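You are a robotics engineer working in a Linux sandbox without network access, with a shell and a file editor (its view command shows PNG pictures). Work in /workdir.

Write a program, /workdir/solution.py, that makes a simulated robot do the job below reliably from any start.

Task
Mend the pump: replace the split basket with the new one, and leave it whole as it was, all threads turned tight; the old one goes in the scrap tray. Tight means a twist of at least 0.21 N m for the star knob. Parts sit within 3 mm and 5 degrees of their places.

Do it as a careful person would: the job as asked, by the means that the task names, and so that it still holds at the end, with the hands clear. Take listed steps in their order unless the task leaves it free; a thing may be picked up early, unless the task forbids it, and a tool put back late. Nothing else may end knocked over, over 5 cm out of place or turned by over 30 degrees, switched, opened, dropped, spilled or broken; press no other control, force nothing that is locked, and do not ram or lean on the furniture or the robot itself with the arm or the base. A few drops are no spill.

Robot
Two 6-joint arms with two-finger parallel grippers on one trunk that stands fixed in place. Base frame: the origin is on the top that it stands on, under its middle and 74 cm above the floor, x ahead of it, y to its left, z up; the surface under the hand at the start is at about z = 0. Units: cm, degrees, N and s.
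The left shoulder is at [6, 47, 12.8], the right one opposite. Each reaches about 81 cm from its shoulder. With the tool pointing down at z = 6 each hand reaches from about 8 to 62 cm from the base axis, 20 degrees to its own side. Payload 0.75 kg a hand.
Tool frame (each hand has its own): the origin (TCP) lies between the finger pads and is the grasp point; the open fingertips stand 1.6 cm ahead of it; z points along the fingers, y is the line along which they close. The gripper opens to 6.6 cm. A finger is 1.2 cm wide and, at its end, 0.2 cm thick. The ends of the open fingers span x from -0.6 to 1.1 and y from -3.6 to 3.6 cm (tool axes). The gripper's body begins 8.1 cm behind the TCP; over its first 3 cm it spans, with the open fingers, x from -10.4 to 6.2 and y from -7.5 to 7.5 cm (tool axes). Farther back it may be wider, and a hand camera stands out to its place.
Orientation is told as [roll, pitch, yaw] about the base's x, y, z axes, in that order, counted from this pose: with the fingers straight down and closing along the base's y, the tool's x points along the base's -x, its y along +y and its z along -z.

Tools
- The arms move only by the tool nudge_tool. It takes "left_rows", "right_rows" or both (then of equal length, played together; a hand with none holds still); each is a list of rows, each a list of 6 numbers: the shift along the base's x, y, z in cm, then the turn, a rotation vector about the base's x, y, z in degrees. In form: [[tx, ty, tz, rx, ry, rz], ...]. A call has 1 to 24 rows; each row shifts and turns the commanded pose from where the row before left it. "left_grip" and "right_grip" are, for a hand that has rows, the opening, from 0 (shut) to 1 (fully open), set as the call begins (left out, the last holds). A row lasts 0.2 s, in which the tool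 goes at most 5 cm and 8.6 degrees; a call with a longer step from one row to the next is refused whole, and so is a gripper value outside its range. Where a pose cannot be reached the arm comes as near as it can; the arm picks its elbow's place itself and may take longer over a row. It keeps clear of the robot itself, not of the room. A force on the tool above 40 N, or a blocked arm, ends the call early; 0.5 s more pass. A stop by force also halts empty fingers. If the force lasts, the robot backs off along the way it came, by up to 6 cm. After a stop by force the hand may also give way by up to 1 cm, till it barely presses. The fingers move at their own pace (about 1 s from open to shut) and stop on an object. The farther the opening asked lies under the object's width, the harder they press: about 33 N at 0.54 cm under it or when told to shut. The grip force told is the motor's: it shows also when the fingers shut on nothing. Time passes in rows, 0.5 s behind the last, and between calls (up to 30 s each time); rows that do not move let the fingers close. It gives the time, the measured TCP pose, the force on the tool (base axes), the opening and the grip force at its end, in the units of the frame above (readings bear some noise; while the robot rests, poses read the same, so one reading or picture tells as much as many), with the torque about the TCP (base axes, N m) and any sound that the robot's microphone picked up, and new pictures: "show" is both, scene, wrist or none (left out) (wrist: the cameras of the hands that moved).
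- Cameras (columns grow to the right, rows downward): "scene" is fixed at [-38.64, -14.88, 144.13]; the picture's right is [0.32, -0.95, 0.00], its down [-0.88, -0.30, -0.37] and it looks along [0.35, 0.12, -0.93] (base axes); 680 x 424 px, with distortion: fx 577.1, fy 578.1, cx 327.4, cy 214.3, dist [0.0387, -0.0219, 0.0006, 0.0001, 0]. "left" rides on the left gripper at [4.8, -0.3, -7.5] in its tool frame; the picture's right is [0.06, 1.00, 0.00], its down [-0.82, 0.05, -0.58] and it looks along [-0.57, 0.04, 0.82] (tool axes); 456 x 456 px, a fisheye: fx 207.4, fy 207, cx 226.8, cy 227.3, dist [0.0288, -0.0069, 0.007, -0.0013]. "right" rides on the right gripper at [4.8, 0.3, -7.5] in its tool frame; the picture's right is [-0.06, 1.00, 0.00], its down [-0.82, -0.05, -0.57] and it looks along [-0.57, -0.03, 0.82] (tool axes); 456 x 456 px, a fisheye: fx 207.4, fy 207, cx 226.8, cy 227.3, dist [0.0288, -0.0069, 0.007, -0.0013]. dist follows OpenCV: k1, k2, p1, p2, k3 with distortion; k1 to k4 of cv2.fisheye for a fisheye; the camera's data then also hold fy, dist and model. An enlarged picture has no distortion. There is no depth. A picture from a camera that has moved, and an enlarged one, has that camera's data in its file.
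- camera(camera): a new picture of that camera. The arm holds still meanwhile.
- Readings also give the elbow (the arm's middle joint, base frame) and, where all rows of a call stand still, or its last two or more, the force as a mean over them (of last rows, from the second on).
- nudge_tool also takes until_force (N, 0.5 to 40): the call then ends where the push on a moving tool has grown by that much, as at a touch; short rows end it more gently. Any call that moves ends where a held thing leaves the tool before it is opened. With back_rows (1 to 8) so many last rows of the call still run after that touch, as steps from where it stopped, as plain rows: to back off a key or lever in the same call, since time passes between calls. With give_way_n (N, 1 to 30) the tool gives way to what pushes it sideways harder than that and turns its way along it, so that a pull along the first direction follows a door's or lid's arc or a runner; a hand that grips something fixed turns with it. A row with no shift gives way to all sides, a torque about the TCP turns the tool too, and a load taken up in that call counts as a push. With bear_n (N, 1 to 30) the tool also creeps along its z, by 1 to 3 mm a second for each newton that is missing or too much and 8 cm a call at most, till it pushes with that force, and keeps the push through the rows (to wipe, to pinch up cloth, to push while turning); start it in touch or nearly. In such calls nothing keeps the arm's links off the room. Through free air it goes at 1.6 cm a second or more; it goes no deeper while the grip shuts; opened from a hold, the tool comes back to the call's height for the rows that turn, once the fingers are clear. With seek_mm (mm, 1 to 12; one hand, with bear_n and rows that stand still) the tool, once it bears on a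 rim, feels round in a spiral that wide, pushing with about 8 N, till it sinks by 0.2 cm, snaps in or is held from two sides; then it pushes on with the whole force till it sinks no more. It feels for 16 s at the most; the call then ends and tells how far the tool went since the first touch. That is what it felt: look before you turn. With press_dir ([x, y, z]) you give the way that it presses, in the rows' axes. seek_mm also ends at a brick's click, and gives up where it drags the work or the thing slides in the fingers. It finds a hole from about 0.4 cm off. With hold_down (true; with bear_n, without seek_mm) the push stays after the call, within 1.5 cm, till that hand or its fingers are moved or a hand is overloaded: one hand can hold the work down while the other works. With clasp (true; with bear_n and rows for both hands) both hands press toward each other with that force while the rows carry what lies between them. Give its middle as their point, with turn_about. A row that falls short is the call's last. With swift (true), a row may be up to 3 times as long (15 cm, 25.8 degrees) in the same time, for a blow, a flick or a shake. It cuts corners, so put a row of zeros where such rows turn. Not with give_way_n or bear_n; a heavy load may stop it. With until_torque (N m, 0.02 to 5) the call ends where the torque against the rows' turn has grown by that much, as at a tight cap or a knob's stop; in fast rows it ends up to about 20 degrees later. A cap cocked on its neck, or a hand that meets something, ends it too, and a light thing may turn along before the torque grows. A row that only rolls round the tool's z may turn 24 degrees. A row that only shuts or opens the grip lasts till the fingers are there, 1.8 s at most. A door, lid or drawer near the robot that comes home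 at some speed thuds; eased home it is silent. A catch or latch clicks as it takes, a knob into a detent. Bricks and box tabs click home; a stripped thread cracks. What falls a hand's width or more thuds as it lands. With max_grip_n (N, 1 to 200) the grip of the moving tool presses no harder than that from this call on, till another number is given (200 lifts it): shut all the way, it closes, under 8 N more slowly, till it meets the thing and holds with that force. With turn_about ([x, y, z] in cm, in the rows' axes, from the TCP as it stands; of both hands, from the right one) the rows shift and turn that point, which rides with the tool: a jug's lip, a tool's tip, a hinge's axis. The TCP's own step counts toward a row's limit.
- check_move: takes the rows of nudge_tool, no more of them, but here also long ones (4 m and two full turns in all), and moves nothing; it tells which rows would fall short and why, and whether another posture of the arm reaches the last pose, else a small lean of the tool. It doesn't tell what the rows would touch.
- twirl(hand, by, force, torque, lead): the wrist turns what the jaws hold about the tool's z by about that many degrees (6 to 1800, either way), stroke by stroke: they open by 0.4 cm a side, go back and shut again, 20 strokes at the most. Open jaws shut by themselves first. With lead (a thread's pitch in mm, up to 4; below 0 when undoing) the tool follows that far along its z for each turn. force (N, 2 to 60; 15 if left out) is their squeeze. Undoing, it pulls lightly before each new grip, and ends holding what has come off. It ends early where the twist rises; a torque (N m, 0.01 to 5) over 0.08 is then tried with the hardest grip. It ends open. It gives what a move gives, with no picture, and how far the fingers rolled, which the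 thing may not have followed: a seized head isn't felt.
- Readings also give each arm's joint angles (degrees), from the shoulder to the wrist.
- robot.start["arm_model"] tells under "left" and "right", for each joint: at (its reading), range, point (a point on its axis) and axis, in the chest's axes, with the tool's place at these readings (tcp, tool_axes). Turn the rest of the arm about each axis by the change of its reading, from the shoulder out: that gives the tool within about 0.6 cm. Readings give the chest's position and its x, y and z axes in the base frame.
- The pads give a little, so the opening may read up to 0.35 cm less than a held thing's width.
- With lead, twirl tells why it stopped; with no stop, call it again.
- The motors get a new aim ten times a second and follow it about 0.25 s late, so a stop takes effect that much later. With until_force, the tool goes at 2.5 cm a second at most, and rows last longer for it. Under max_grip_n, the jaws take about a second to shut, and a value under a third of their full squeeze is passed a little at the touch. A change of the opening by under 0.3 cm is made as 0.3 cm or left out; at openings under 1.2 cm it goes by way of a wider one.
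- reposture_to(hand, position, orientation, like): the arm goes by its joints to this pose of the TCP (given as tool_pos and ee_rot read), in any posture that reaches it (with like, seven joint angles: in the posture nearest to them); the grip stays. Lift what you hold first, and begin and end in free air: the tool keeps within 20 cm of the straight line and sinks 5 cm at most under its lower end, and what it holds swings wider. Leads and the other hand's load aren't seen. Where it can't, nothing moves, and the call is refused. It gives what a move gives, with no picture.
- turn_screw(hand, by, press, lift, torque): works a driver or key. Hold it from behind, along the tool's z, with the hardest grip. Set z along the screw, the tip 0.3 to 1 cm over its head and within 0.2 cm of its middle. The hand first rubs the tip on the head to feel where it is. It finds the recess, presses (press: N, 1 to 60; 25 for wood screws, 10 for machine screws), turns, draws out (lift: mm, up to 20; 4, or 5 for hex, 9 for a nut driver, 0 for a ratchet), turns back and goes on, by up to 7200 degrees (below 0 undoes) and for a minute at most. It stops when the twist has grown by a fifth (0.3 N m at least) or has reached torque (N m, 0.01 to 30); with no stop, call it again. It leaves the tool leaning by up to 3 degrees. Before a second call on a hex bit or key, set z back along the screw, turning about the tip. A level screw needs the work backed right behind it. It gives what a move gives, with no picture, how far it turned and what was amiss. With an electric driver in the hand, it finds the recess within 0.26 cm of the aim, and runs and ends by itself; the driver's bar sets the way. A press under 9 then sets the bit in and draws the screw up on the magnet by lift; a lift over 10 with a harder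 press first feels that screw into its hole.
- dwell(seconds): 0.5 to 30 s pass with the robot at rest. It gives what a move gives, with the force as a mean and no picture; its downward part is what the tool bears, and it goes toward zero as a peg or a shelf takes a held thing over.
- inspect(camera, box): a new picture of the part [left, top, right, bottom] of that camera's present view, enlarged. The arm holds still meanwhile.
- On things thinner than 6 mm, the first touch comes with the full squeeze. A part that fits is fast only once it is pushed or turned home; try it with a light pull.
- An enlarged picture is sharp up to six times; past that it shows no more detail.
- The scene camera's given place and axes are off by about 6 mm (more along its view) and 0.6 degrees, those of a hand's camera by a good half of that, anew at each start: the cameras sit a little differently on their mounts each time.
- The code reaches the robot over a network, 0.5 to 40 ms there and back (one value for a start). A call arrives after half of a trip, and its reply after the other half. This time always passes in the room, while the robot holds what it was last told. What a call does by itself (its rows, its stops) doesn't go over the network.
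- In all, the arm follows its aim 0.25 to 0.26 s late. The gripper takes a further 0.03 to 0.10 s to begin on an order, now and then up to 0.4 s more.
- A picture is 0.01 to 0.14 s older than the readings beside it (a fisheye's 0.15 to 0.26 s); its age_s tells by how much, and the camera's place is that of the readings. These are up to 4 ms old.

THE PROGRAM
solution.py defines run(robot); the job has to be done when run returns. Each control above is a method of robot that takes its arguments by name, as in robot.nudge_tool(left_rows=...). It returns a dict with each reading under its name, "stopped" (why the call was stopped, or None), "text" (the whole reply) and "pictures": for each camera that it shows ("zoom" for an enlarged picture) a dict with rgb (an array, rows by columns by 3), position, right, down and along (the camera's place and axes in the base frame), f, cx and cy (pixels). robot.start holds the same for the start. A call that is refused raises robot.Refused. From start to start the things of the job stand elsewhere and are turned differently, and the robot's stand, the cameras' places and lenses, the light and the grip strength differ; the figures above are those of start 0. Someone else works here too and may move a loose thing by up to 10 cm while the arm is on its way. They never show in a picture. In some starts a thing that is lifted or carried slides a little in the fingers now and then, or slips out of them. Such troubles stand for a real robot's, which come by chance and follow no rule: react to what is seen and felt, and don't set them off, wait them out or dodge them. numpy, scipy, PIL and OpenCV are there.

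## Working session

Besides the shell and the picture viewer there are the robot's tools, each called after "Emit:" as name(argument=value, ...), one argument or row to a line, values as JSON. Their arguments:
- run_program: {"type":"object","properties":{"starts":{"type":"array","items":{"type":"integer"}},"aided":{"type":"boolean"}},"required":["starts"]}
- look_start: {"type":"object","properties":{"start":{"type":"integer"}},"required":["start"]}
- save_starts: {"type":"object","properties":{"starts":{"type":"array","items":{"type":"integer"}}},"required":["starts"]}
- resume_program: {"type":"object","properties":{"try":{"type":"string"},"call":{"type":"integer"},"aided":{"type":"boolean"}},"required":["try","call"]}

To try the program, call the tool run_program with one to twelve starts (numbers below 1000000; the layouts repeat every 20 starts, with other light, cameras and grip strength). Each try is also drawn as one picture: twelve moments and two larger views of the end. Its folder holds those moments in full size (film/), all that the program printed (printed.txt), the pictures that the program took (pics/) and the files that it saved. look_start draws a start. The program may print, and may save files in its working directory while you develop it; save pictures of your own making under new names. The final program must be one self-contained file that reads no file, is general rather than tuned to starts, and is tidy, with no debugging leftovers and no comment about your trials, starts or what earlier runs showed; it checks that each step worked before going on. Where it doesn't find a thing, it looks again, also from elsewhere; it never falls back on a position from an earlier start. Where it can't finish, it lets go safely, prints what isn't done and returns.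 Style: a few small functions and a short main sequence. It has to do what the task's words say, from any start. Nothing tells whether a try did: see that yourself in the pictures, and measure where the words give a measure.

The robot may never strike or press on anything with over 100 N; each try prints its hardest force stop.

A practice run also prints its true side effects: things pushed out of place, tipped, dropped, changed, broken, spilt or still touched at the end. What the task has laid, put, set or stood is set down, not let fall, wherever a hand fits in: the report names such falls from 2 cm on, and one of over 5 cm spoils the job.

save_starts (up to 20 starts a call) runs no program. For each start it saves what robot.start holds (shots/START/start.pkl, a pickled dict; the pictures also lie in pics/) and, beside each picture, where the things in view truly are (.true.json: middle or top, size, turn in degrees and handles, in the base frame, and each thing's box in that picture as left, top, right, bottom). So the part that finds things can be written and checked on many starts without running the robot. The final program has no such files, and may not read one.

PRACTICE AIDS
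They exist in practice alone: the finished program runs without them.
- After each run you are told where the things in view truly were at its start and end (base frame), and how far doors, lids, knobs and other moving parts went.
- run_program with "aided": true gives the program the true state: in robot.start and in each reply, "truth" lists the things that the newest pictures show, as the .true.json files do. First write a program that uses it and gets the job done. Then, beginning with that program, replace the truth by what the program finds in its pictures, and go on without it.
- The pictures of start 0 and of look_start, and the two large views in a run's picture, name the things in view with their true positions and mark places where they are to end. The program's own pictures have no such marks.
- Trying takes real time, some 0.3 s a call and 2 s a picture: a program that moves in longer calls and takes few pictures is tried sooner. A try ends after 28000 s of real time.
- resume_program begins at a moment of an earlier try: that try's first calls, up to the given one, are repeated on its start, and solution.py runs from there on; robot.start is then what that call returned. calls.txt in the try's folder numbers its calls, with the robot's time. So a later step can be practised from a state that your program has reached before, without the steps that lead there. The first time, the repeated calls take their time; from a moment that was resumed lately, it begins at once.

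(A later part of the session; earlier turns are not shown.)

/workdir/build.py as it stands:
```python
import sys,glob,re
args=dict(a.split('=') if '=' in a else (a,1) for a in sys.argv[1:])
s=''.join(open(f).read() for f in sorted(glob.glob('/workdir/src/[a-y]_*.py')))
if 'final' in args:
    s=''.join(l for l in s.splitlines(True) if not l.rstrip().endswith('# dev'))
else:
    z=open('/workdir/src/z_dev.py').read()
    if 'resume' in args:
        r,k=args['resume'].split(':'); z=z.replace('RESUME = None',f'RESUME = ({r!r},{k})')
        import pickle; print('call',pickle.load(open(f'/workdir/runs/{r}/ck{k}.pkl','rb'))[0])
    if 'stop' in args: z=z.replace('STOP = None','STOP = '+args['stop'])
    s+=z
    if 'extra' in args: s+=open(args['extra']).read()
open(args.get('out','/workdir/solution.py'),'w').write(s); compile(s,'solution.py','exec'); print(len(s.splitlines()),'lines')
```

Emit:
run_program(
  starts=[140,141,142,143,144,145,146,147,148,149,150,151],
  aided=false,
)

```text
start 140: the program ran to its end; ended at 850 s after 690 calls; force stops 0; side effects: none; picture: runs/040_start140/film.png
truly, at the start (base frame, cm): new basket middle [4.8, 16.5, 4.0], turned -175.0 degrees; strainer lid middle [16.0, -1.0, 14.4], turned -90.0 degrees; star knob middle [16.0, 5.8, 15.1], turned -90.0 degrees; star knob middle [16.0, -7.8, 15.1], turned -90.0 degrees; poolpump scrap top [10.4, -25.5, 0.4], turned -95.0 degrees; pool pump middle [26.4, -1.0, 7.3], turned -90.0 degrees; pool pump leaflet middle [39.7, 31.5, 13.3], turned -88.0 degrees; scrap tray middle [10.4, -25.5, 1.4], turned -95.0 degrees
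truly, at the end (base frame, cm): strainer lid middle [15.9, -1.0, 14.4], turned -90.0 degrees; star knob middle [16.0, 5.8, 15.1], turned 79.0 degrees; star knob middle [16.0, -7.8, 15.1], turned -99.0 degrees; split basket middle [10.7, -25.4, 4.4], turned -90.0 degrees; poolpump scrap top [10.4, -25.5, 0.4], turned -95.0 degrees; pool pump leaflet middle [39.7, 31.5, 13.3], turned -88.0 degrees; scrap tray middle [10.4, -25.5, 1.4], turned -95.0 degrees; garden sliding door middle [41.7, 76.3, 39.4], slid to 125.0 (shut 0.0, open 125.0)
truly, parts that move: garden sliding door slides from 0 (shut) to 1250 (open) mm: 1250 at the start, 1250 to 1250 on the way, 1250 at the end
The pump is mended.

start 141: the program ran to its end; ended at 887 s after 705 calls; force stops 1, the hardest at 212 N; side effects: none; picture: runs/040_start141/film.png
truly, at the start (base frame, cm): new basket middle [15.8, 19.9, 4.0], turned -2.0 degrees; strainer lid middle [16.0, -1.0, 14.4], turned -90.0 degrees; star knob middle [16.0, 5.8, 15.1], turned -90.0 degrees; star knob middle [16.0, -7.8, 15.1], turned -90.0 degrees; poolpump scrap top [21.5, -28.3, 0.4], turned -115.0 degrees; pool pump middle [26.4, -1.0, 7.3], turned -90.0 degrees; scrap tray middle [21.5, -28.3, 1.4], turned -115.0 degrees; pool pump leaflet middle [45.2, 32.8, 13.3], turned -91.0 degrees
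truly, at the end (base frame, cm): strainer lid middle [15.9, -1.0, 14.4], turned -91.0 degrees; star knob middle [15.9, 5.8, 15.1], turned 71.0 degrees; star knob middle [15.9, -7.8, 15.1], turned 79.0 degrees; split basket middle [21.5, -28.1, 4.4], turned -105.0 degrees; poolpump scrap top [21.5, -28.3, 0.4], turned -115.0 degrees; pool pump leaflet middle [45.2, 32.8, 13.3], turned -91.0 degrees; scrap tray middle [21.5, -28.3, 1.4], turned -115.0 degrees; garden sliding door middle [41.7, 76.3, 39.4], slid to 125.0 (shut 0.0, open 125.0)
truly, parts that move: garden sliding door slides from 0 (shut) to 1250 (open) mm: 1250 at the start, 1250 to 1250 on the way, 1250 at the end
The pump is mended.

start 142: the program ran to its end; ended at 895 s after 722 calls; force stops 0; side effects: none; picture: runs/040_start142/film.png
truly, at the start (base frame, cm): new basket middle [17.7, 25.3, 4.0], turned -154.0 degrees; strainer lid middle [16.0, 4.0, 14.4], turned -90.0 degrees; star knob middle [16.0, 10.8, 15.1], turned -90.0 degrees; star knob middle [16.0, -2.8, 15.1], turned -90.0 degrees; poolpump scrap top [21.4, -23.8, 0.4], turned -71.0 degrees; pool pump middle [26.4, 4.0, 7.3], turned -90.0 degrees; pool pump leaflet middle [46.3, 37.1, 13.3], turned -97.0 degrees; scrap tray middle [21.4, -23.8, 1.4], turned -71.0 degrees
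truly, at the end (base frame, cm): strainer lid middle [16.0, 4.0, 14.4], turned -90.0 degrees; star knob middle [16.0, 10.8, 15.1], turned -109.0 degrees; star knob middle [16.0, -2.8, 15.1], turned -121.0 degrees; split basket middle [21.3, -23.6, 4.4], turned -106.0 degrees; poolpump scrap top [21.4, -23.8, 0.4], turned -71.0 degrees; pool pump leaflet middle [46.3, 37.1, 13.3], turned -97.0 degrees; scrap tray middle [21.4, -23.8, 1.4], turned -71.0 degrees; pool pump middle [26.4, 4.0, 7.3], turned -90.0 degrees
Trouble: the lid does not go into its seat.
The pump is mended.

start 143: the program ran to its end; ended at 864 s after 675 calls; force stops 0; side effects: none; picture: runs/040_start143/film.png
truly, at the start (base frame, cm): new basket middle [27.9, 27.8, 4.0], turned 133.0 degrees; strainer lid middle [26.0, 4.0, 14.4], turned -90.0 degrees; star knob middle [26.0, 10.8, 15.1], turned -90.0 degrees; star knob middle [26.0, -2.8, 15.1], turned -90.0 degrees; poolpump scrap top [33.8, -20.9, 0.4], turned -72.0 degrees; pool pump middle [36.4, 4.0, 7.3], turned -90.0 degrees; pool pump leaflet middle [55.1, 38.1, 13.3], turned -93.0 degrees; scrap tray middle [33.8, -20.9, 1.4], turned -72.0 degrees
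truly, at the end (base frame, cm): strainer lid middle [26.0, 4.1, 14.4], turned -90.0 degrees; star knob middle [26.0, 10.8, 15.1], turned 138.0 degrees; star knob middle [26.0, -2.8, 15.1], turned -105.0 degrees; split basket middle [34.1, -20.8, 4.4], turned -119.0 degrees; poolpump scrap top [33.8, -20.9, 0.4], turned -72.0 degrees; scrap tray middle [33.8, -20.9, 1.4], turned -72.0 degrees; pool pump leaflet middle [55.1, 38.1, 13.3], turned -93.0 degrees
The pump is mended.

start 144: the program ran to its end; ended at 872 s after 705 calls; force stops 0; side effects: none; picture: runs/040_start144/film.png
truly, at the start (base frame, cm): new basket middle [29.7, 30.4, 4.0], turned 27.0 degrees; strainer lid middle [26.0, 4.0, 14.4], turned -90.0 degrees; star knob middle [26.0, 10.8, 15.1], turned -90.0 degrees; star knob middle [26.0, -2.8, 15.1], turned -90.0 degrees; poolpump scrap top [39.5, -26.5, 0.4], turned -94.0 degrees; pool pump middle [36.4, 4.0, 7.3], turned -90.0 degrees; scrap tray middle [39.5, -26.5, 1.4], turned -94.0 degrees; pool pump leaflet middle [52.2, 38.8, 13.3], turned -75.0 degrees
truly, at the end (base frame, cm): strainer lid middle [26.0, 4.0, 14.4], turned -90.0 degrees; star knob middle [26.0, 10.8, 15.1], turned 120.0 degrees; star knob middle [26.0, -2.8, 15.1], turned 59.0 degrees; split basket middle [39.8, -26.3, 4.4], turned -135.0 degrees; poolpump scrap top [39.5, -26.5, 0.4], turned -94.0 degrees; pool pump leaflet middle [52.2, 38.8, 13.3], turned -75.0 degrees; scrap tray middle [39.5, -26.5, 1.4], turned -94.0 degrees
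The pump is mended.

start 145: the program ran to its end; ended at 845 s after 677 calls; force stops 0; side effects: none; picture: runs/040_start145/film.png
truly, at the start (base frame, cm): new basket middle [9.6, 12.2, 4.0], turned -49.0 degrees; strainer lid middle [26.0, -6.0, 14.4], turned -90.0 degrees; star knob middle [26.0, 0.8, 15.1], turned -90.0 degrees; star knob middle [26.0, -12.8, 15.1], turned -90.0 degrees; poolpump scrap top [30.5, -38.0, 0.4], turned -74.0 degrees; pool pump middle [36.4, -6.0, 7.3], turned -90.0 degrees; garden sliding door middle [51.7, 71.3, 39.4], slid to 125.0 (shut 0.0, open 125.0); scrap tray middle [30.5, -38.0, 1.4], turned -74.0 degrees; pool pump leaflet middle [56.9, 27.7, 13.3], turned -92.0 degrees
truly, at the end (base frame, cm): strainer lid middle [25.9, -6.1, 14.4], turned -90.0 degrees; star knob middle [26.0, 0.8, 15.1], turned 133.0 degrees; star knob middle [26.0, -12.8, 15.1], turned -44.0 degrees; split basket middle [31.0, -38.2, 4.4], turned -135.0 degrees; poolpump scrap top [30.5, -38.0, 0.4], turned -74.0 degrees; scrap tray middle [30.5, -38.0, 1.4], turned -74.0 degrees; pool pump leaflet middle [56.9, 27.7, 13.3], turned -92.0 degrees; pool pump middle [36.4, -6.0, 7.3], turned -90.0 degrees; garden sliding door middle [51.7, 71.3, 39.4], slid to 125.0 (shut 0.0, open 125.0)
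truly, parts that move: garden sliding door slides from 0 (shut) to 1250 (open) mm: 1250 at the start, 1250 to 1250 on the way, 1250 at the end
The pump is mended.

start 146: the program ran to its end; ended at 882 s after 725 calls; force stops 0; side effects: none; picture: runs/040_start146/film.png
truly, at the start (base frame, cm): new basket middle [5.0, 11.5, 4.0], turned 180.0 degrees; strainer lid middle [21.0, -1.0, 14.4], turned -90.0 degrees; star knob middle [21.0, 5.8, 15.1], turned -90.0 degrees; star knob middle [21.0, -7.8, 15.1], turned -90.0 degrees; poolpump scrap top [25.5, -24.5, 0.4], turned -93.0 degrees; pool pump middle [31.4, -1.0, 7.3], turned -90.0 degrees; scrap tray middle [25.5, -24.5, 1.4], turned -93.0 degrees; pool pump leaflet middle [42.7, 33.3, 13.3], turned -93.0 degrees
truly, at the end (base frame, cm): strainer lid middle [21.0, -0.9, 14.4], turned -89.0 degrees; star knob middle [21.0, 5.8, 15.1], turned -105.0 degrees; star knob middle [21.0, -7.8, 15.1], turned 79.0 degrees; split basket middle [25.4, -24.3, 4.4], turned -121.0 degrees; poolpump scrap top [25.5, -24.5, 0.4], turned -93.0 degrees; pool pump leaflet middle [42.7, 33.3, 13.3], turned -93.0 degrees; scrap tray middle [25.5, -24.5, 1.4], turned -93.0 degrees
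truly, parts that move: garden sliding door slides from 0 (shut) to 1250 (open) mm: 1250 at the start, 1250 to 1250 on the way, 1250 at the end
Trouble: the fingers did not close on the new basket.
The pump is mended.

start 147: the program ran to its end; ended at 905 s after 710 calls; force stops 0; side effects: none; picture: runs/040_start147/film.png
truly, at the start (base frame, cm): new basket middle [12.8, 26.2, 4.0], turned 132.0 degrees; strainer lid middle [16.0, 4.0, 14.4], turned -90.0 degrees; star knob middle [16.0, 10.8, 15.1], turned -90.0 degrees; star knob middle [16.0, -2.8, 15.1], turned -90.0 degrees; poolpump scrap top [28.9, -28.5, 0.4], turned -100.0 degrees; pool pump middle [26.4, 4.0, 7.3], turned -90.0 degrees; pool pump leaflet middle [39.7, 36.2, 13.3], turned -78.0 degrees; scrap tray middle [28.9, -28.5, 1.4], turned -100.0 degrees
truly, at the end (base frame, cm): strainer lid middle [16.0, 3.9, 14.4], turned -89.0 degrees; star knob middle [16.0, 10.8, 15.1], turned 73.0 degrees; star knob middle [16.0, -2.8, 15.1], turned 77.0 degrees; split basket middle [29.2, -28.2, 4.4], turned -134.0 degrees; poolpump scrap top [28.9, -28.5, 0.4], turned -100.0 degrees; pool pump leaflet middle [39.7, 36.2, 13.3], turned -78.0 degrees; scrap tray middle [28.9, -28.5, 1.4], turned -100.0 degrees; pool pump middle [26.4, 4.0, 7.3], turned -90.0 degrees
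The pump is mended.

start 148: the program ran to its end; ended at 866 s after 676 calls; force stops 0; side effects: none; picture: runs/040_start148/film.png
truly, at the start (base frame, cm): new basket middle [27.8, 17.1, 4.0], turned 2.0 degrees; strainer lid middle [21.0, -6.0, 14.4], turned -90.0 degrees; star knob middle [21.0, 0.8, 15.1], turned -90.0 degrees; star knob middle [21.0, -12.8, 15.1], turned -90.0 degrees; poolpump scrap top [33.6, -27.5, 0.4], turned -112.0 degrees; pool pump middle [31.4, -6.0, 7.3], turned -90.0 degrees; scrap tray middle [33.6, -27.5, 1.4], turned -112.0 degrees; pool pump leaflet middle [52.7, 26.3, 13.3], turned -87.0 degrees
truly, at the end (base frame, cm): strainer lid middle [21.1, -6.0, 14.4], turned -90.0 degrees; star knob middle [21.0, 0.8, 15.1], turned 75.0 degrees; star knob middle [21.0, -12.8, 15.1], turned 76.0 degrees; split basket middle [33.9, -27.4, 4.4], turned -136.0 degrees; poolpump scrap top [33.6, -27.5, 0.4], turned -112.0 degrees; scrap tray middle [33.6, -27.5, 1.4], turned -112.0 degrees; pool pump leaflet middle [52.7, 26.3, 13.3], turned -87.0 degrees; garden sliding door middle [46.7, 71.3, 39.4], slid to 125.0 (shut 0.0, open 125.0); pool pump middle [31.4, -6.0, 7.3], turned -90.0 degrees
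truly, parts that move: garden sliding door slides from 0 (shut) to 1250 (open) mm: 1250 at the start, 1250 to 1250 on the way, 1250 at the end
The pump is mended.

start 149: the program ran to its end; ended at 827 s after 662 calls; force stops 0; side effects: none; picture: runs/040_start149/film.png
truly, at the start (base frame, cm): new basket middle [27.0, 36.4, 4.0], turned -112.0 degrees; strainer lid middle [26.0, 9.0, 14.4], turned -90.0 degrees; star knob middle [26.0, 15.8, 15.1], turned -90.0 degrees; star knob middle [26.0, 2.2, 15.1], turned -90.0 degrees; poolpump scrap top [15.9, -12.1, 0.4], turned -104.0 degrees; pool pump middle [36.4, 9.0, 7.3], turned -90.0 degrees; pool pump leaflet middle [54.9, 41.7, 13.3], turned -88.0 degrees
truly, at the end (base frame, cm): strainer lid middle [26.1, 9.1, 14.4], turned -90.0 degrees; star knob middle [26.0, 15.8, 15.1], turned 15.0 degrees; star knob middle [26.0, 2.2, 15.1], turned 137.0 degrees; split basket middle [16.2, -12.1, 4.4], turned -96.0 degrees; poolpump scrap top [15.9, -12.1, 0.4], turned -104.0 degrees; pool pump leaflet middle [54.9, 41.7, 13.3], turned -88.0 degrees; scrap tray middle [15.9, -12.1, 1.4], turned -104.0 degrees; pool pump middle [36.4, 9.0, 7.3], turned -90.0 degrees
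The pump is mended.

start 150: the program ran to its end; ended at 840 s after 661 calls; force stops 0; side effects: none; picture: runs/040_start150/film.png
truly, at the start (base frame, cm): new basket middle [20.4, 20.5, 4.0], turned 70.0 degrees; strainer lid middle [26.0, 4.0, 14.4], turned -90.0 degrees; star knob middle [26.0, 10.8, 15.1], turned -90.0 degrees; star knob middle [26.0, -2.8, 15.1], turned -90.0 degrees; poolpump scrap top [15.1, -17.1, 0.4], turned -92.0 degrees; pool pump middle [36.4, 4.0, 7.3], turned -90.0 degrees; scrap tray middle [15.1, -17.1, 1.4], turned -92.0 degrees; pool pump leaflet middle [56.1, 39.1, 13.3], turned -81.0 degrees
truly, at the end (base frame, cm): strainer lid middle [25.9, 4.0, 14.4], turned -91.0 degrees; star knob middle [26.0, 10.8, 15.1], turned 119.0 degrees; star knob middle [26.0, -2.8, 15.1], turned -97.0 degrees; split basket middle [15.4, -17.2, 4.4], turned -92.0 degrees; poolpump scrap top [15.1, -17.1, 0.4], turned -92.0 degrees; pool pump leaflet middle [56.1, 39.1, 13.3], turned -81.0 degrees; scrap tray middle [15.1, -17.1, 1.4], turned -92.0 degrees
The pump is mended.

start 151: the program ran to its end; ended at 892 s after 711 calls; force stops 0; side effects: none; picture: runs/040_start151/film.png
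truly, at the start (base frame, cm): new basket middle [27.9, 24.0, 4.0], turned -49.0 degrees; strainer lid middle [21.0, -1.0, 14.4], turned -90.0 degrees; star knob middle [21.0, 5.8, 15.1], turned -90.0 degrees; star knob middle [21.0, -7.8, 15.1], turned -90.0 degrees; poolpump scrap top [24.3, -26.0, 0.4], turned -121.0 degrees; pool pump middle [31.4, -1.0, 7.3], turned -90.0 degrees; scrap tray middle [24.3, -26.0, 1.4], turned -121.0 degrees; pool pump leaflet middle [48.4, 33.1, 13.3], turned -91.0 degrees
truly, at the end (base frame, cm): strainer lid middle [21.0, -1.0, 14.4], turned -90.0 degrees; star knob middle [21.0, 5.8, 15.1], turned 78.0 degrees; star knob middle [21.0, -7.8, 15.1], turned 80.0 degrees; split basket middle [24.4, -26.0, 4.4], turned -121.0 degrees; poolpump scrap top [24.3, -26.0, 0.4], turned -121.0 degrees; pool pump leaflet middle [48.4, 33.1, 13.3], turned -91.0 degrees; scrap tray middle [24.3, -26.0, 1.4], turned -121.0 degrees; garden sliding door middle [46.7, 76.3, 39.4], slid to 125.0 (shut 0.0, open 125.0)
truly, parts that move: garden sliding door slides from 0 (shut) to 1250 (open) mm: 1250 at the start, 1250 to 1250 on the way, 1250 at the end
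Trouble: the lid does not go into its seat.
The pump is mended.
```

```bash
cd /workdir; ls runs/040_start141; head -5 runs/040_start141/calls.txt | cut -c1-400; grep -n -i "force\|stop" runs/040_start141/calls.txt | cut -c1-300 | head -40; ls runs/040_start141/pics | wc -l
```

```text
calls.txt
film
film.png
pics
printed.txt
solution.py
1 0.7 s nudge_tool
2 3.5 s nudge_tool
3 4.2 s nudge_tool
4 4.9 s nudge_tool
5 6.8 s nudge_tool
124
```

View /workdir/runs/040_start141/film.png

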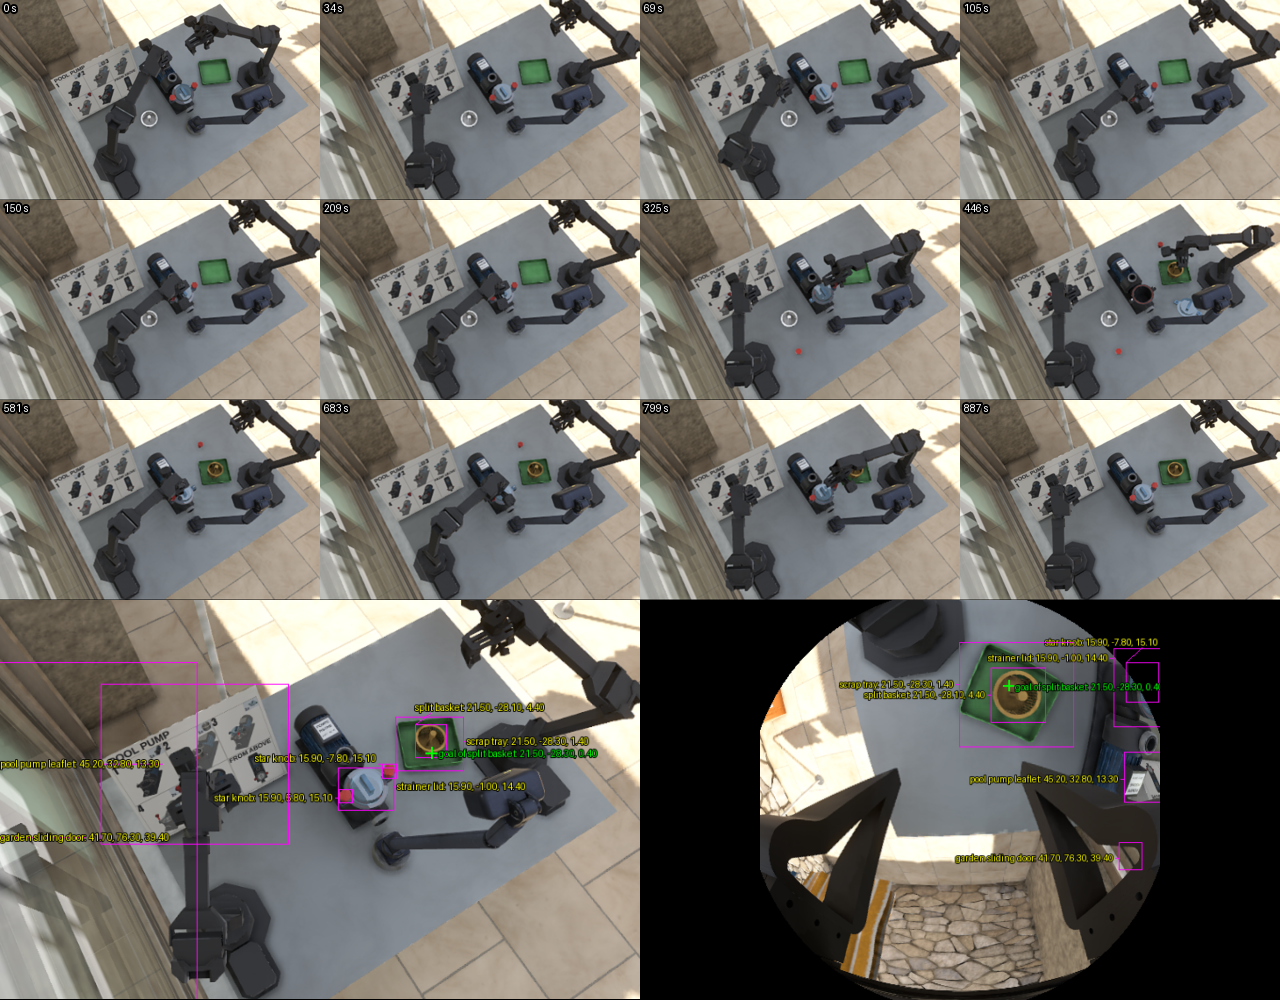

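```bash
cd /workdir; cp solution.py /tmp/final_040.py; cp solution.py dev/final_040.py; python3 build.py; awk '{print $4}' runs/040_start141/calls.txt | sort | uniq -c; awk '{d=$2-p; p=$2; printf "%d:%.1f ", $1, d} END{print ""}' runs/040_start141/calls.txt | fold -w 220
```

```text
1282 lines
     17 check_move
    688 nudge_tool
1:0.7 2:2.8 3:0.7 4:0.7 5:1.9 6:0.8 7:0.7 8:2.6 9:1.1 10:0.7 11:0.8 12:1.4 13:1.5 14:0.8 15:0.7 16:1.6 17:2.2 18:0.7 19:0.7 20:4.9 21:0.7 22:0.8 23:1.4 24:3.2 25:0.7 26:1.7 27:0.7 28:0.8 29:2.7 30:1.1 31:0.8 32:0.7 33:1.
5 34:1.6 35:0.7 36:0.7 37:2.9 38:0.7 39:0.7 40:4.8 41:0.8 42:0.7 43:3.5 44:0.7 45:0.8 46:2.2 47:0.9 48:0.7 49:1.7 50:0.7 51:0.7 52:2.0 53:0.7 54:1.9 55:0.8 56:0.7 57:2.3 58:0.7 59:0.7 60:0.9 61:0.9 62:2.3 63:0.7 64:1.7 6
5:0.8 66:0.7 67:2.3 68:0.7 69:0.8 70:1.3 71:0.0 72:0.7 73:5.6 74:1.1 75:0.7 76:0.7 77:1.2 78:0.7 79:1.1 80:2.1 81:0.8 82:0.9 83:0.7 84:2.3 85:0.7 86:1.2 87:2.2 88:0.7 89:0.9 90:0.8 91:2.1 92:0.7 93:1.1 94:2.1 95:0.8 96:0
.9 97:0.8 98:2.1 99:0.8 100:0.7 101:1.1 102:2.1 103:0.7 104:1.0 105:0.7 106:2.1 107:0.7 108:0.8 109:0.7 110:1.1 111:2.2 112:0.7 113:1.0 114:0.7 115:2.1 116:0.7 117:1.1 118:2.2 119:0.7 120:1.1 121:0.8 122:2.3 123:0.7 124:
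0.9 125:2.1 126:0.8 127:0.9 128:0.7 129:2.1 130:0.7 131:1.2 132:2.1 133:0.8 134:1.1 135:0.7 136:2.2 137:0.7 138:0.9 139:2.2 140:0.8 141:0.9 142:0.7 143:2.1 144:0.7 145:0.8 146:1.1 147:2.1 148:0.7 149:1.0 150:0.7 151:2.1 
152:0.7 153:1.1 154:2.2 155:0.7 156:0.9 157:0.7 158:2.2 159:0.7 160:0.9 161:2.1 162:0.7 163:1.0 164:0.7 165:2.1 166:0.7 167:1.2 168:2.1 169:0.7 170:0.7 171:1.0 172:0.7 173:4.2 174:1.9 175:0.8 176:1.1 177:0.7 178:0.8 179:
0.7 180:0.7 181:0.7 182:1.2 183:0.9 184:0.7 185:2.0 186:4.2 187:0.7 188:0.7 189:2.0 190:0.7 191:0.7 192:2.3 193:0.8 194:0.7 195:1.2 196:0.1 197:0.7 198:2.1 199:0.7 200:0.8 201:1.1 202:0.7 203:0.7 204:0.8 205:1.1 206:2.1 
207:0.7 208:1.1 209:0.8 210:2.1 211:0.7 212:0.7 213:1.2 214:2.1 215:0.7 216:0.9 217:0.8 218:2.1 219:0.7 220:1.1 221:2.1 222:0.8 223:0.9 224:0.7 225:2.1 226:0.7 227:1.2 228:2.1 229:0.7 230:0.9 231:0.7 232:2.2 233:0.7 234:
1.1 235:2.1 236:0.8 237:0.9 238:0.7 239:2.2 240:0.7 241:1.2 242:2.2 243:0.7 244:1.1 245:0.7 246:2.2 247:0.7 248:1.1 249:2.1 250:0.8 251:0.9 252:0.7 253:2.1 254:0.7 255:1.2 256:2.1 257:0.7 258:0.9 259:0.9 260:2.2 261:0.7 
262:0.7 263:0.7 264:1.2 265:2.1 266:0.7 267:1.1 268:0.8 269:2.2 270:0.7 271:0.9 272:2.1 273:0.7 274:1.0 275:0.7 276:2.1 277:0.7 278:0.8 279:1.1 280:2.1 281:0.7 282:0.9 283:0.8 284:2.1 285:0.7 286:0.7 287:1.1 288:2.2 289:
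0.8 290:0.9 291:0.7 292:2.2 293:0.7 294:0.7 295:1.1 296:2.2 297:0.8 298:0.7 299:0.9 300:0.7 301:5.3 302:1.9 303:0.7 304:1.0 305:0.8 306:0.7 307:0.7 308:0.7 309:0.8 310:0.9 311:0.9 312:0.7 313:2.0 314:2.4 315:0.7 316:0.7 
317:1.3 318:1.7 319:0.7 320:0.7 321:0.8 322:0.0 323:2.8 324:0.9 325:0.7 326:1.0 327:0.7 328:0.7 329:0.8 330:0.7 331:1.1 332:0.7 333:0.9 334:0.8 335:4.2 336:1.7 337:0.7 338:1.0 339:0.7 340:0.7 341:0.8 342:0.7 343:0.7 344:
1.3 345:1.0 346:0.7 347:0.1 348:1.7 349:2.8 350:0.9 351:0.7 352:0.9 353:0.7 354:0.8 355:0.7 356:1.1 357:1.1 358:0.8 359:0.7 360:0.2 361:2.9 362:1.7 363:0.8 364:0.7 365:0.8 366:0.9 367:0.8 368:0.7 369:0.7 370:0.7 371:0.7 
372:1.2 373:0.9 374:0.7 375:0.7 376:1.4 377:2.8 378:0.7 379:0.1 380:1.2 381:2.8 382:1.3 383:0.7 384:1.0 385:0.7 386:1.2 387:0.7 388:1.7 389:0.7 390:0.1 391:0.7 392:2.1 393:0.8 394:0.7 395:0.9 396:0.7 397:0.8 398:0.7 399:
1.2 400:0.8 401:0.7 402:0.9 403:0.8 404:0.7 405:0.7 406:0.7 407:0.7 408:0.8 409:0.7 410:0.7 411:0.7 412:0.8 413:0.7 414:0.7 415:0.7 416:1.2 417:0.9 418:0.7 419:1.1 420:3.7 421:0.8 422:0.1 423:4.9 424:1.7 425:0.7 426:1.0 
427:0.8 428:0.7 429:0.8 430:1.1 431:0.7 432:2.0 433:0.7 434:0.0 435:4.2 436:0.7 437:0.7 438:0.9 439:0.8 440:0.7 441:0.7 442:0.7 443:1.0 444:0.7 445:0.7 446:0.7 447:0.7 448:0.8 449:1.1 450:0.9 451:0.7 452:1.1 453:3.9 454:
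0.8 455:0.0 456:4.8 457:1.7 458:0.7 459:1.0 460:0.7 461:1.2 462:0.7 463:1.9 464:0.7 465:0.2 466:4.1 467:0.7 468:0.7 469:1.3 470:0.7 471:1.0 472:0.7 473:0.8 474:0.7 475:17.3 476:1.1 477:1.0 478:0.7 479:0.8 480:0.7 481:1.2
 482:0.7 483:0.7 484:0.8 485:0.7 486:0.7 487:0.7 488:0.8 489:0.9 490:0.7 491:4.5 492:0.9 493:0.8 494:2.1 495:0.7 496:0.7 497:1.2 498:0.7 499:2.1 500:0.9 501:0.7 502:2.3 503:0.7 504:0.7 505:1.1 506:0.8 507:3.3 508:0.9 509
:0.7 510:2.1 511:0.8 512:0.7 513:1.1 514:2.1 515:1.1 516:0.8 517:2.2 518:0.8 519:0.7 520:0.7 521:1.2 522:3.7 523:0.9 524:0.7 525:2.1 526:0.8 527:0.7 528:0.7 529:1.1 530:3.0 531:0.9 532:0.7 533:2.1 534:0.8 535:0.7 536:0.7
 537:1.1 538:3.7 539:1.0 540:0.7 541:2.1 542:0.7 543:0.7 544:1.2 545:2.1 546:0.9 547:0.7 548:2.2 549:0.7 550:0.7 551:1.3 552:3.3 553:1.0 554:0.7 555:2.1 556:0.7 557:0.7 558:0.8 559:0.7 560:0.7 561:1.1 562:7.1 563:1.0 564
:0.7 565:2.1 566:0.7 567:0.8 568:1.1 569:7.1 570:0.9 571:0.7 572:2.2 573:0.7 574:0.7 575:0.7 576:0.7 577:1.2 578:4.9 579:0.7 580:1.1 581:1.0 582:0.7 583:1.1 584:5.0 585:0.9 586:0.1 587:0.7 588:2.1 589:1.7 590:0.8 591:1.0
 592:0.7 593:0.7 594:0.8 595:1.1 596:0.9 597:2.0 598:0.7 599:0.1 600:5.2 601:0.7 602:0.7 603:1.3 604:0.7 605:0.7 606:0.8 607:1.0 608:0.8 609:0.7 610:0.7 611:2.0 612:0.9 613:0.7 614:0.7 615:0.7 616:1.2 617:0.7 618:3.5 619
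:0.9 620:0.8 621:2.1 622:0.7 623:1.1 624:0.7 625:3.4 626:0.9 627:0.7 628:2.1 629:0.7 630:1.2 631:0.7 632:3.7 633:1.8 634:0.7 635:2.1 636:0.7 637:0.7 638:1.2 639:2.5 640:0.9 641:0.7 642:2.2 643:0.7 644:0.9 645:3.3 646:1.4
 647:0.7 648:2.1 649:0.7 650:1.1 651:3.4 652:0.9 653:0.7 654:2.1 655:0.7 656:1.2 657:3.3 658:1.1 659:0.7 660:2.3 661:0.7 662:0.9 663:3.3 664:0.9 665:0.8 666:2.1 667:0.7 668:1.1 669:2.6 670:0.9 671:0.7 672:2.1 673:0.7 674
:0.8 675:1.1 676:5.1 677:1.3 678:0.8 679:2.1 680:0.7 681:0.9 682:6.3 683:1.0 684:0.7 685:2.1 686:0.7 687:1.1 688:6.0 689:0.9 690:0.7 691:2.1 692:0.7 693:1.2 694:1.5 695:0.7 696:0.7 697:1.1 698:1.0 699:0.7 700:1.3 701:0.9
 702:0.8 703:5.3 704:1.5 705:0.8 
```

Emit:
run_program(
  starts=[141,142,146,151],
  aided=true,
)

```text
start 141: the program ran to its end; ended at 883 s after 711 calls; force stops 0; side effects: none; picture: runs/041_start141/film.png
truly, at the start (base frame, cm): new basket middle [15.8, 19.9, 4.0], turned -2.0 degrees; strainer lid middle [16.0, -1.0, 14.4], turned -90.0 degrees; star knob middle [16.0, 5.8, 15.1], turned -90.0 degrees; star knob middle [16.0, -7.8, 15.1], turned -90.0 degrees; poolpump scrap top [21.5, -28.3, 0.4], turned -115.0 degrees; pool pump middle [26.4, -1.0, 7.3], turned -90.0 degrees; scrap tray middle [21.5, -28.3, 1.4], turned -115.0 degrees; pool pump leaflet middle [45.2, 32.8, 13.3], turned -91.0 degrees
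truly, at the end (base frame, cm): strainer lid middle [16.0, -1.0, 14.4], turned -90.0 degrees; star knob middle [16.0, 5.8, 15.1], turned 74.0 degrees; star knob middle [16.0, -7.8, 15.1], turned -103.0 degrees; split basket middle [21.5, -28.1, 4.4], turned -120.0 degrees; poolpump scrap top [21.5, -28.3, 0.4], turned -115.0 degrees; pool pump leaflet middle [45.2, 32.8, 13.3], turned -91.0 degrees; scrap tray middle [21.5, -28.3, 1.4], turned -115.0 degrees; garden sliding door middle [41.7, 76.3, 39.4], slid to 125.0 (shut 0.0, open 125.0)
truly, parts that move: garden sliding door slides from 0 (shut) to 1250 (open) mm: 1250 at the start, 1250 to 1250 on the way, 1250 at the end
The pump is mended.
t 883 cpu 27 calls 711 pics 59

start 142: the program ran to its end; ended at 847 s after 680 calls; force stops 0; side effects: none; picture: runs/041_start142/film.png
truly, at the start (base frame, cm): new basket middle [17.7, 25.3, 4.0], turned -154.0 degrees; strainer lid middle [16.0, 4.0, 14.4], turned -90.0 degrees; star knob middle [16.0, 10.8, 15.1], turned -90.0 degrees; star knob middle [16.0, -2.8, 15.1], turned -90.0 degrees; poolpump scrap top [21.4, -23.8, 0.4], turned -71.0 degrees; pool pump middle [26.4, 4.0, 7.3], turned -90.0 degrees; pool pump leaflet middle [46.3, 37.1, 13.3], turned -97.0 degrees; scrap tray middle [21.4, -23.8, 1.4], turned -71.0 degrees
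truly, at the end (base frame, cm): strainer lid middle [16.0, 4.1, 14.4], turned -90.0 degrees; star knob middle [16.0, 10.8, 15.1], turned 74.0 degrees; star knob middle [16.0, -2.8, 15.1], turned 78.0 degrees; split basket middle [21.2, -23.5, 4.4], turned -106.0 degrees; poolpump scrap top [21.4, -23.8, 0.4], turned -71.0 degrees; pool pump leaflet middle [46.3, 37.1, 13.3], turned -97.0 degrees; scrap tray middle [21.4, -23.8, 1.4], turned -71.0 degrees; pool pump middle [26.4, 4.0, 7.3], turned -90.0 degrees
The pump is mended.
t 846 cpu 26 calls 680 pics 59

start 146: the program ran to its end; ended at 965 s after 745 calls; force stops 0; side effects: none; picture: runs/041_start146/film.png
truly, at the start (base frame, cm): new basket middle [5.0, 11.5, 4.0], turned 180.0 degrees; strainer lid middle [21.0, -1.0, 14.4], turned -90.0 degrees; star knob middle [21.0, 5.8, 15.1], turned -90.0 degrees; star knob middle [21.0, -7.8, 15.1], turned -90.0 degrees; poolpump scrap top [25.5, -24.5, 0.4], turned -93.0 degrees; pool pump middle [31.4, -1.0, 7.3], turned -90.0 degrees; scrap tray middle [25.5, -24.5, 1.4], turned -93.0 degrees; pool pump leaflet middle [42.7, 33.3, 13.3], turned -93.0 degrees
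truly, at the end (base frame, cm): strainer lid middle [21.0, -1.0, 14.4], turned -90.0 degrees; star knob middle [21.0, 5.8, 15.1], turned 76.0 degrees; star knob middle [21.0, -7.8, 15.1], turned -162.0 degrees; split basket middle [25.4, -24.4, 4.4], turned -120.0 degrees; poolpump scrap top [25.5, -24.5, 0.4], turned -93.0 degrees; pool pump leaflet middle [42.7, 33.3, 13.3], turned -93.0 degrees; scrap tray middle [25.5, -24.5, 1.4], turned -93.0 degrees
truly, parts that move: garden sliding door slides from 0 (shut) to 1250 (open) mm: 1250 at the start, 1250 to 1250 on the way, 1250 at the end
The pump is mended.
t 966 cpu 67 calls 745 pics 70

start 151: the program ran to its end; ended at 855 s after 687 calls; force stops 0; side effects: none; picture: runs/041_start151/film.png
truly, at the start (base frame, cm): new basket middle [27.9, 24.0, 4.0], turned -49.0 degrees; strainer lid middle [21.0, -1.0, 14.4], turned -90.0 degrees; star knob middle [21.0, 5.8, 15.1], turned -90.0 degrees; star knob middle [21.0, -7.8, 15.1], turned -90.0 degrees; poolpump scrap top [24.3, -26.0, 0.4], turned -121.0 degrees; pool pump middle [31.4, -1.0, 7.3], turned -90.0 degrees; scrap tray middle [24.3, -26.0, 1.4], turned -121.0 degrees; pool pump leaflet middle [48.4, 33.1, 13.3], turned -91.0 degrees
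truly, at the end (base frame, cm): strainer lid middle [21.0, -1.0, 14.4], turned -90.0 degrees; star knob middle [21.0, 5.8, 15.1], turned 71.0 degrees; star knob middle [21.0, -7.8, 15.1], turned 76.0 degrees; split basket middle [24.2, -26.0, 4.4], turned -121.0 degrees; poolpump scrap top [24.3, -26.0, 0.4], turned -121.0 degrees; pool pump leaflet middle [48.4, 33.1, 13.3], turned -91.0 degrees; scrap tray middle [24.3, -26.0, 1.4], turned -121.0 degrees; garden sliding door middle [46.7, 76.3, 39.4], slid to 125.0 (shut 0.0, open 125.0)
truly, parts that move: garden sliding door slides from 0 (shut) to 1250 (open) mm: 1250 at the start, 1250 to 1250 on the way, 1250 at the end
The pump is mended.
t 855 cpu 29 calls 687 pics 61
```

```bash
cd /workdir; cat > solution.py <<'E'
def run(robot):
    print(robot.start["text"])
    print(robot.start.get("stopped"))
    r = robot.nudge_tool(left_rows=[[0]*6], show="both")
    print(r["text"])
    print([t for t in r.get("truth", []) if 'knob' in t['name'] or 'lid' in t['name']])
E
ls runs/040_start141/pics | tail -50 | grep png | tr '\n' ' '; grep -c . runs/041_start141/log.txt; grep -n "sink\|stopped" runs/041_start141/log.txt | cut -c1-200
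```

```text
406_right.png 408_right.png 417_right.png 419_right.png 427_left.png 433_left.png 438_left.png 443_left.png 446_left.png 463_left.png 471_right.png 479_right.png 483_right.png 488_right.png 498_right.png 505_left.png 511_left.png 515_left.png 517_left.png 634_left.png 643_right.png 651_right.png 655_right.png 659_right.png 755_right.png 601
138: 193 242.6     sink -> 0.70 e [-0.1  -0.04  0.71 -0.26  0.17  0.54] F [-0.5, -1.0, -2.5]
249: 330 405.9     sink -> 0.77 e [ 0.05  0.1   0.8   0.2  -0.24  0.19] F [1.7, 1.0, -1.0]
280: 362 441.5     sink -> 0.64 e [-0.    0.22  0.64  0.67  0.12  0.04] F [-0.3, 3.7, -1.0]
310: 391 469.6       sink -> 0.84 e [ 0.07  0.04  0.85  0.24 -0.47  0.13] F [3.4, 3.4, -0.6]
347: 426 503.1       sink -> 0.07 e [ 0.08 -0.07  0.07 -0.44 -0.31 -0.12] F [0.9, -5.1, 12.3]
381: 456 538.4       sink -> 0.04 e [ 0.02 -0.01  0.04  0.2  -0.21 -0.  ] F [3.7, 11.3, 4.7]
416: 487 575.2       sink -> -0.03 e [ 0.03  0.09 -0.03 -0.01  0.12 -0.07] F [0.2, -1.8, 6.3]
486: 586 707.4       !! stopped stopped in row 4 (left hand): the torque grew by the amount asked; the commanded pose is now the measured one
521: 614 740.6       sink -> 0.03 e [-0.02  0.03  0.03  0.13  0.17  0.05] F [0.0, 2.5, 6.0]
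592: 699 867.9       !! stopped stopped in row 4 (right hand): the torque grew by the amount asked; the commanded pose is now the measured one
```

Emit:
resume_program(
  try="040_start141",
  call=475,
  aided=true,
)

```text
start 141: the program ran to its end; ended at 573 s after 1 calls; force stops 0; side effects: poolpump knob1 is still touched; picture: runs/042_start141/film.png
truly, at the start (base frame, cm): new basket middle [15.8, 19.9, 4.0], turned -2.0 degrees; strainer lid middle [16.0, -1.0, 14.4], turned -90.0 degrees; star knob middle [16.0, 5.8, 15.1], turned -90.0 degrees; star knob middle [16.0, -7.8, 15.1], turned -90.0 degrees; poolpump scrap top [21.5, -28.3, 0.4], turned -115.0 degrees; pool pump middle [26.4, -1.0, 7.3], turned -90.0 degrees; scrap tray middle [21.5, -28.3, 1.4], turned -115.0 degrees; pool pump leaflet middle [45.2, 32.8, 13.3], turned -91.0 degrees
truly, at the end (base frame, cm): strainer lid middle [16.0, -1.1, 14.4], turned -90.0 degrees; star knob middle [16.0, 5.8, 15.7], turned 86.0 degrees; star knob middle [40.7, -31.4, 1.8], turned -61.0 degrees; split basket middle [21.5, -28.1, 4.4], turned -105.0 degrees; poolpump scrap top [21.5, -28.3, 0.4], turned -115.0 degrees; pool pump middle [26.4, -1.0, 7.3], turned -90.0 degrees; scrap tray middle [21.5, -28.3, 1.4], turned -115.0 degrees; pool pump leaflet middle [45.2, 32.8, 13.3], turned -91.0 degrees
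truly, parts that move: garden sliding door slides from 0 (shut) to 1250 (open) mm: 1250 at the start, 1250 to 1250 on the way, 1250 at the end
time_s: 571.9
left_tool_pos: [16.51, 6.91, 17.16]
left_ee_rot: [-0.2, 1.9, -2.8]
left_contact_force: [-6.7, 10.3, 12.3]
left_mean force: [0.09, 0.22, 11.32]
left_moment: [-0.38, -0.29, 0.13]
left_width: 2.81
left_grasp_force: 32.8
left_joint angles: [74.4, 11.6, 0.0, 85.9, 1.9, 83.0, 71.3]
left_elbow: [9.22, 35.6, 40.99]
right_tool_pos: [24.87, -38.34, 31.67]
right_ee_rot: [-1.4, -1.0, -0.3]
right_contact_force: [-0.5, -0.2, -0.3]
right_mean force: [-0.58, -0.15, 0.02]
right_moment: [-0.01, -0.01, -0.07]
right_width: 3.72
right_grasp_force: 0.1
right_joint angles: [26.3, -26.1, 0.0, 98.1, -1.8, 107.8, 26.0]
right_elbow: [-1.0, -50.49, 42.4]
left joints allow a turn about the tool's z of: [240.0, -100.0]
the left tool went since the first touch: [-0.01, 0.01, -0.23]
chest position: [-0.02, -0.0, 12.78]
chest axes: [[1.0, 0.0, 0.0001], [0.0, 1.0, 0.0], [-0.0001, 0.0, 1.0]]
None
time_s: 572.6
left_tool_pos: [16.51, 6.91, 17.16]
left_ee_rot: [-0.2, 1.9, -2.8]
left_contact_force: [-6.9, 10.3, 12.4]
left_mean force: [-7.12, 11.25, 12.15]
left_moment: [-0.28, -0.29, 0.15]
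left_width: 2.81
left_grasp_force: 33.5
left_joint angles: [74.4, 11.6, 0.0, 85.8, 1.9, 83.0, 71.3]
left_elbow: [9.22, 35.6, 40.99]
right_tool_pos: [24.87, -38.34, 31.66]
right_ee_rot: [-1.4, -1.0, -0.3]
right_contact_force: [-0.6, -0.5, 1.1]
right_mean force: [-0.8, -0.05, -0.09]
right_moment: [-0.01, -0.01, -0.06]
right_width: 3.72
right_grasp_force: 0.1
right_joint angles: [26.3, -26.1, 0.0, 98.1, -1.8, 107.8, 26.0]
right_elbow: [-1.0, -50.49, 42.4]
left joints allow a turn about the tool's z of: [240.0, -100.0]
chest position: [-0.02, -0.0, 12.78]
chest axes: [[1.0, 0.0, 0.0001], [0.0, 1.0, 0.0], [-0.0001, 0.0, 1.0]]
[{'name': 'strainer lid', 'centre': [16.0, -1.1, 14.4], 'size': [16.0, 11.4, 5.2], 'yaw': -90.0, 'tilt': 0, 'foot_top_z': [11.8, 17.0]}, {'name': 'star knob', 'centre': [16.0, 5.8, 15.7], 'size': [2.9, 3.4, 3.6], 'yaw': 86.0, 'tilt': 0, 'foot_top_z': [13.9, 17.5]}, {'name': 'star knob', 'centre': [40.7, -31.4, 1.8], 'size': [2.9, 3.4, 3.6], 'yaw': -61.0, 'tilt': 0, 'foot_top_z': [0.0, 3.6]}]
```

```bash
cd /workdir; cat > solution.py <<'E'
def show(r):
    print(r["time_s"], r["stopped"], r["left_tool_pos"], r["left_ee_rot"], r["left_contact_force"], r["left_width"], r["left_grasp_force"])
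    print('   ', [(t['centre'], t['tilt'], t['yaw']) for t in r.get("truth", []) if 'knob' in t['name'] or 'lid' in t['name']])
    print('   ', [l for l in r["text"].split("\n") if not l.startswith(("left_", "right_", "chest", "time"))])
def run(robot):
    for w in (5.2, 4.6):
        show(robot.nudge_tool(left_rows=[[0]*6], left_grip=w/6.6))
    show(robot.nudge_tool(left_rows=[[0]*6], show="wrist"))
E
ls -la runs/040_start141; sed -n 400,430p runs/041_start141/log.txt | cut -c1-200
```

```text
total 1520
drwxr-xr-x   4 agent agent    4096 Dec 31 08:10 .
drwxr-xr-x 165 agent agent    4096 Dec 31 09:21 ..
-rw-r--r--   1 agent agent   16027 Jan  1  1970 calls.txt
drwxr-xr-x   2 agent agent    4096 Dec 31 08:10 film
-rw-r--r--   1 agent agent 1466194 Jan  1  1970 film.png
drwxr-xr-x   2 agent agent    4096 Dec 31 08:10 pics
-rw-r--r--   1 agent agent      20 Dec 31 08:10 printed.txt
-rw-r--r--   1 agent agent   52666 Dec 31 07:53 solution.py
 473 561.4     measure left left star knob -> (-0.30 24.27 20.85 y-120 t0.9) 0.96 pic50 d [ 0.03  0.02  0.1   0.09  1.11 -0.05]
 473 561.4     see_load -> True off [-0.1   0.01 -0.09 -0.09  1.11  0.05]
 473 561.4        TRUE star knob [-1.7, 24.4, 22.6] foot 20.8 yaw -31.0 tilt 0
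 473 561.4   install left
 473 561.4     lower_into_seat left
 474 561.4       easiest -> (17.94 6.02 13.30 y1 t0.0) (-0.03 0.02 3.70 y0 t1.1) tool (17.84 6.00 17.00 y1 t1.1) q [74. 13. 85.  2. 85. 75.]
 477 567.1       see_pump -> True q0.94 pic51 tool (-0.14 6.60 21.52 y0 t1.0)
 477 567.1       measure left left star knob -> (17.87 5.81 17.85 y1 t0.7) 0.92 pic51 d [-0.03 -0.01  0.03  0.01  0.53 -0.03]
 477 567.1       see_load -> True off [-0.1  -0.   -0.12 -0.1   1.64  0.08]
 477 567.1          TRUE star knob [15.9, 5.6, 19.7] foot 17.9 yaw 91.0 tilt 1
 480 569.7       settle ->  e [-0.08 -0.03 -0.07  0.04 -0.2  -0.13]
 481 570.5       see_pump -> True q0.90 pic52 tool (-0.25 6.68 18.57 y-0 t1.7)
 481 570.5       measure left left star knob -> (17.80 5.90 14.90 y1 t0.2) 0.87 pic52 d [-0.    0.03 -0.    0.24  0.04  0.02]
 481 570.5       see_load -> True off [-0.1   0.01 -0.12 -0.35  1.68  0.06]
 481 570.5          TRUE star knob [15.8, 5.6, 16.7] foot 14.9 yaw 90.0 tilt 1
 484 573.0       settle ->  e [ 0.04  0.02 -0.04 -0.03  0.01  0.15]
 487 575.2       sink -> -0.03 e [ 0.03  0.09 -0.03 -0.01  0.12 -0.07] F [0.2, -1.8, 6.3]
 487 575.2          TRUE star knob [16.0, 5.8, 15.7] foot 13.9 yaw 90.0 tilt 0
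 488 576.1     let_go ->  
 488 576.1     screw_on left left star knob
 491 578.2       roll ->  by 0 q6 75 M 0.02
 493 579.7       settle ->  e [ 0.01 -0.02 -0.18  0.09  0.12 -0.12]
 494 580.8       close_on ->  w 2.81 (-0.01 6.86 17.51 y0 t0.3)
 495 581.5       shift -> -0.01 
 496 584.1       roll ->  by -180 q6 -105 M 0.13
 499 587.8       roll ->  by 180 q6 74 M -0.09
 500 588.5       settle ->  e [ 0.09  0.06  0.16 -0.31 -0.16  0.65]
 501 589.7       close_on ->  w 2.81 (0.08 6.87 17.69 y2 t0.4)
 501 589.7          TRUE star knob [16.0, 5.8, 15.6] foot 13.8 yaw -89.0 tilt 0
 502 590.4       shift -> -0.00 
 503 593.4       roll ->  by -180 q6 -103 M 0.17
```

Emit:
resume_program(
  try="040_start141",
  call=475,
  aided=true,
)

```text
start 141: the program ran to its end; ended at 575 s after 3 calls; force stops 1, the hardest at 212 N; side effects: poolpump knob1 is still touched; picture: runs/043_start141/film.png
truly, at the start (base frame, cm): new basket middle [15.8, 19.9, 4.0], turned -2.0 degrees; strainer lid middle [16.0, -1.0, 14.4], turned -90.0 degrees; star knob middle [16.0, 5.8, 15.1], turned -90.0 degrees; star knob middle [16.0, -7.8, 15.1], turned -90.0 degrees; poolpump scrap top [21.5, -28.3, 0.4], turned -115.0 degrees; pool pump middle [26.4, -1.0, 7.3], turned -90.0 degrees; scrap tray middle [21.5, -28.3, 1.4], turned -115.0 degrees; pool pump leaflet middle [45.2, 32.8, 13.3], turned -91.0 degrees
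truly, at the end (base frame, cm): strainer lid middle [16.1, -0.3, 14.4], turned -92.0 degrees; star knob middle [16.2, 6.3, 15.7], turned 52.0 degrees; star knob middle [40.7, -31.4, 1.8], turned -61.0 degrees; split basket middle [21.5, -28.1, 4.4], turned -105.0 degrees; poolpump scrap top [21.5, -28.3, 0.4], turned -115.0 degrees; pool pump middle [26.4, -0.7, 7.3], turned -91.0 degrees; scrap tray middle [21.5, -28.3, 1.4], turned -115.0 degrees; pool pump leaflet middle [45.2, 32.8, 13.3], turned -91.0 degrees
573.0 None [17.33, 7.27, 16.17] [1.8, 2.5, -1.9] [-2.6, 4.2, 8.5] 5.07 0.0
    [([16.1, -1.1, 14.4], 0, -90.0), ([16.0, 5.8, 15.7], 0, 86.0), ([40.7, -31.4, 1.8], 0, -61.0)]
    ["left joints allow a turn about the tool's z of: [240.0, -100.0]"]
574.0 stopped in row 1 (left hand): the force on the tool passed its limit at 212 N (the readings are from after the stop); the commanded pose is now the measured one [15.38, 7.19, 16.98] [0.2, 7.2, -4.3] [1.7, -2.6, 2.3] 3.08 2.9
    [([16.1, -0.3, 14.4], 0, -92.0), ([16.2, 6.3, 15.7], 0, 52.0), ([40.7, -31.4, 1.8], 0, -61.0)]
    ["left joints allow a turn about the tool's z of: [240.0, -100.0]", 'stops so far: 1, the hardest at 212 N', 'stopped in row 1 (left hand): the force on the tool passed its limit at 212 N (the readings are from after the stop); the commanded pose is now the measured one']
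574.7 None [15.37, 7.2, 16.99] [0.1, 7.4, -4.4] [1.3, -1.6, -0.3] 3.08 2.6
    [([16.1, -0.3, 14.4], 0, -92.0), ([16.2, 6.3, 15.7], 0, 52.0), ([40.7, -31.4, 1.8], 0, -61.0)]
    ["left joints allow a turn about the tool's z of: [240.0, -100.0]", 'stops so far: 1, the hardest at 212 N']
```

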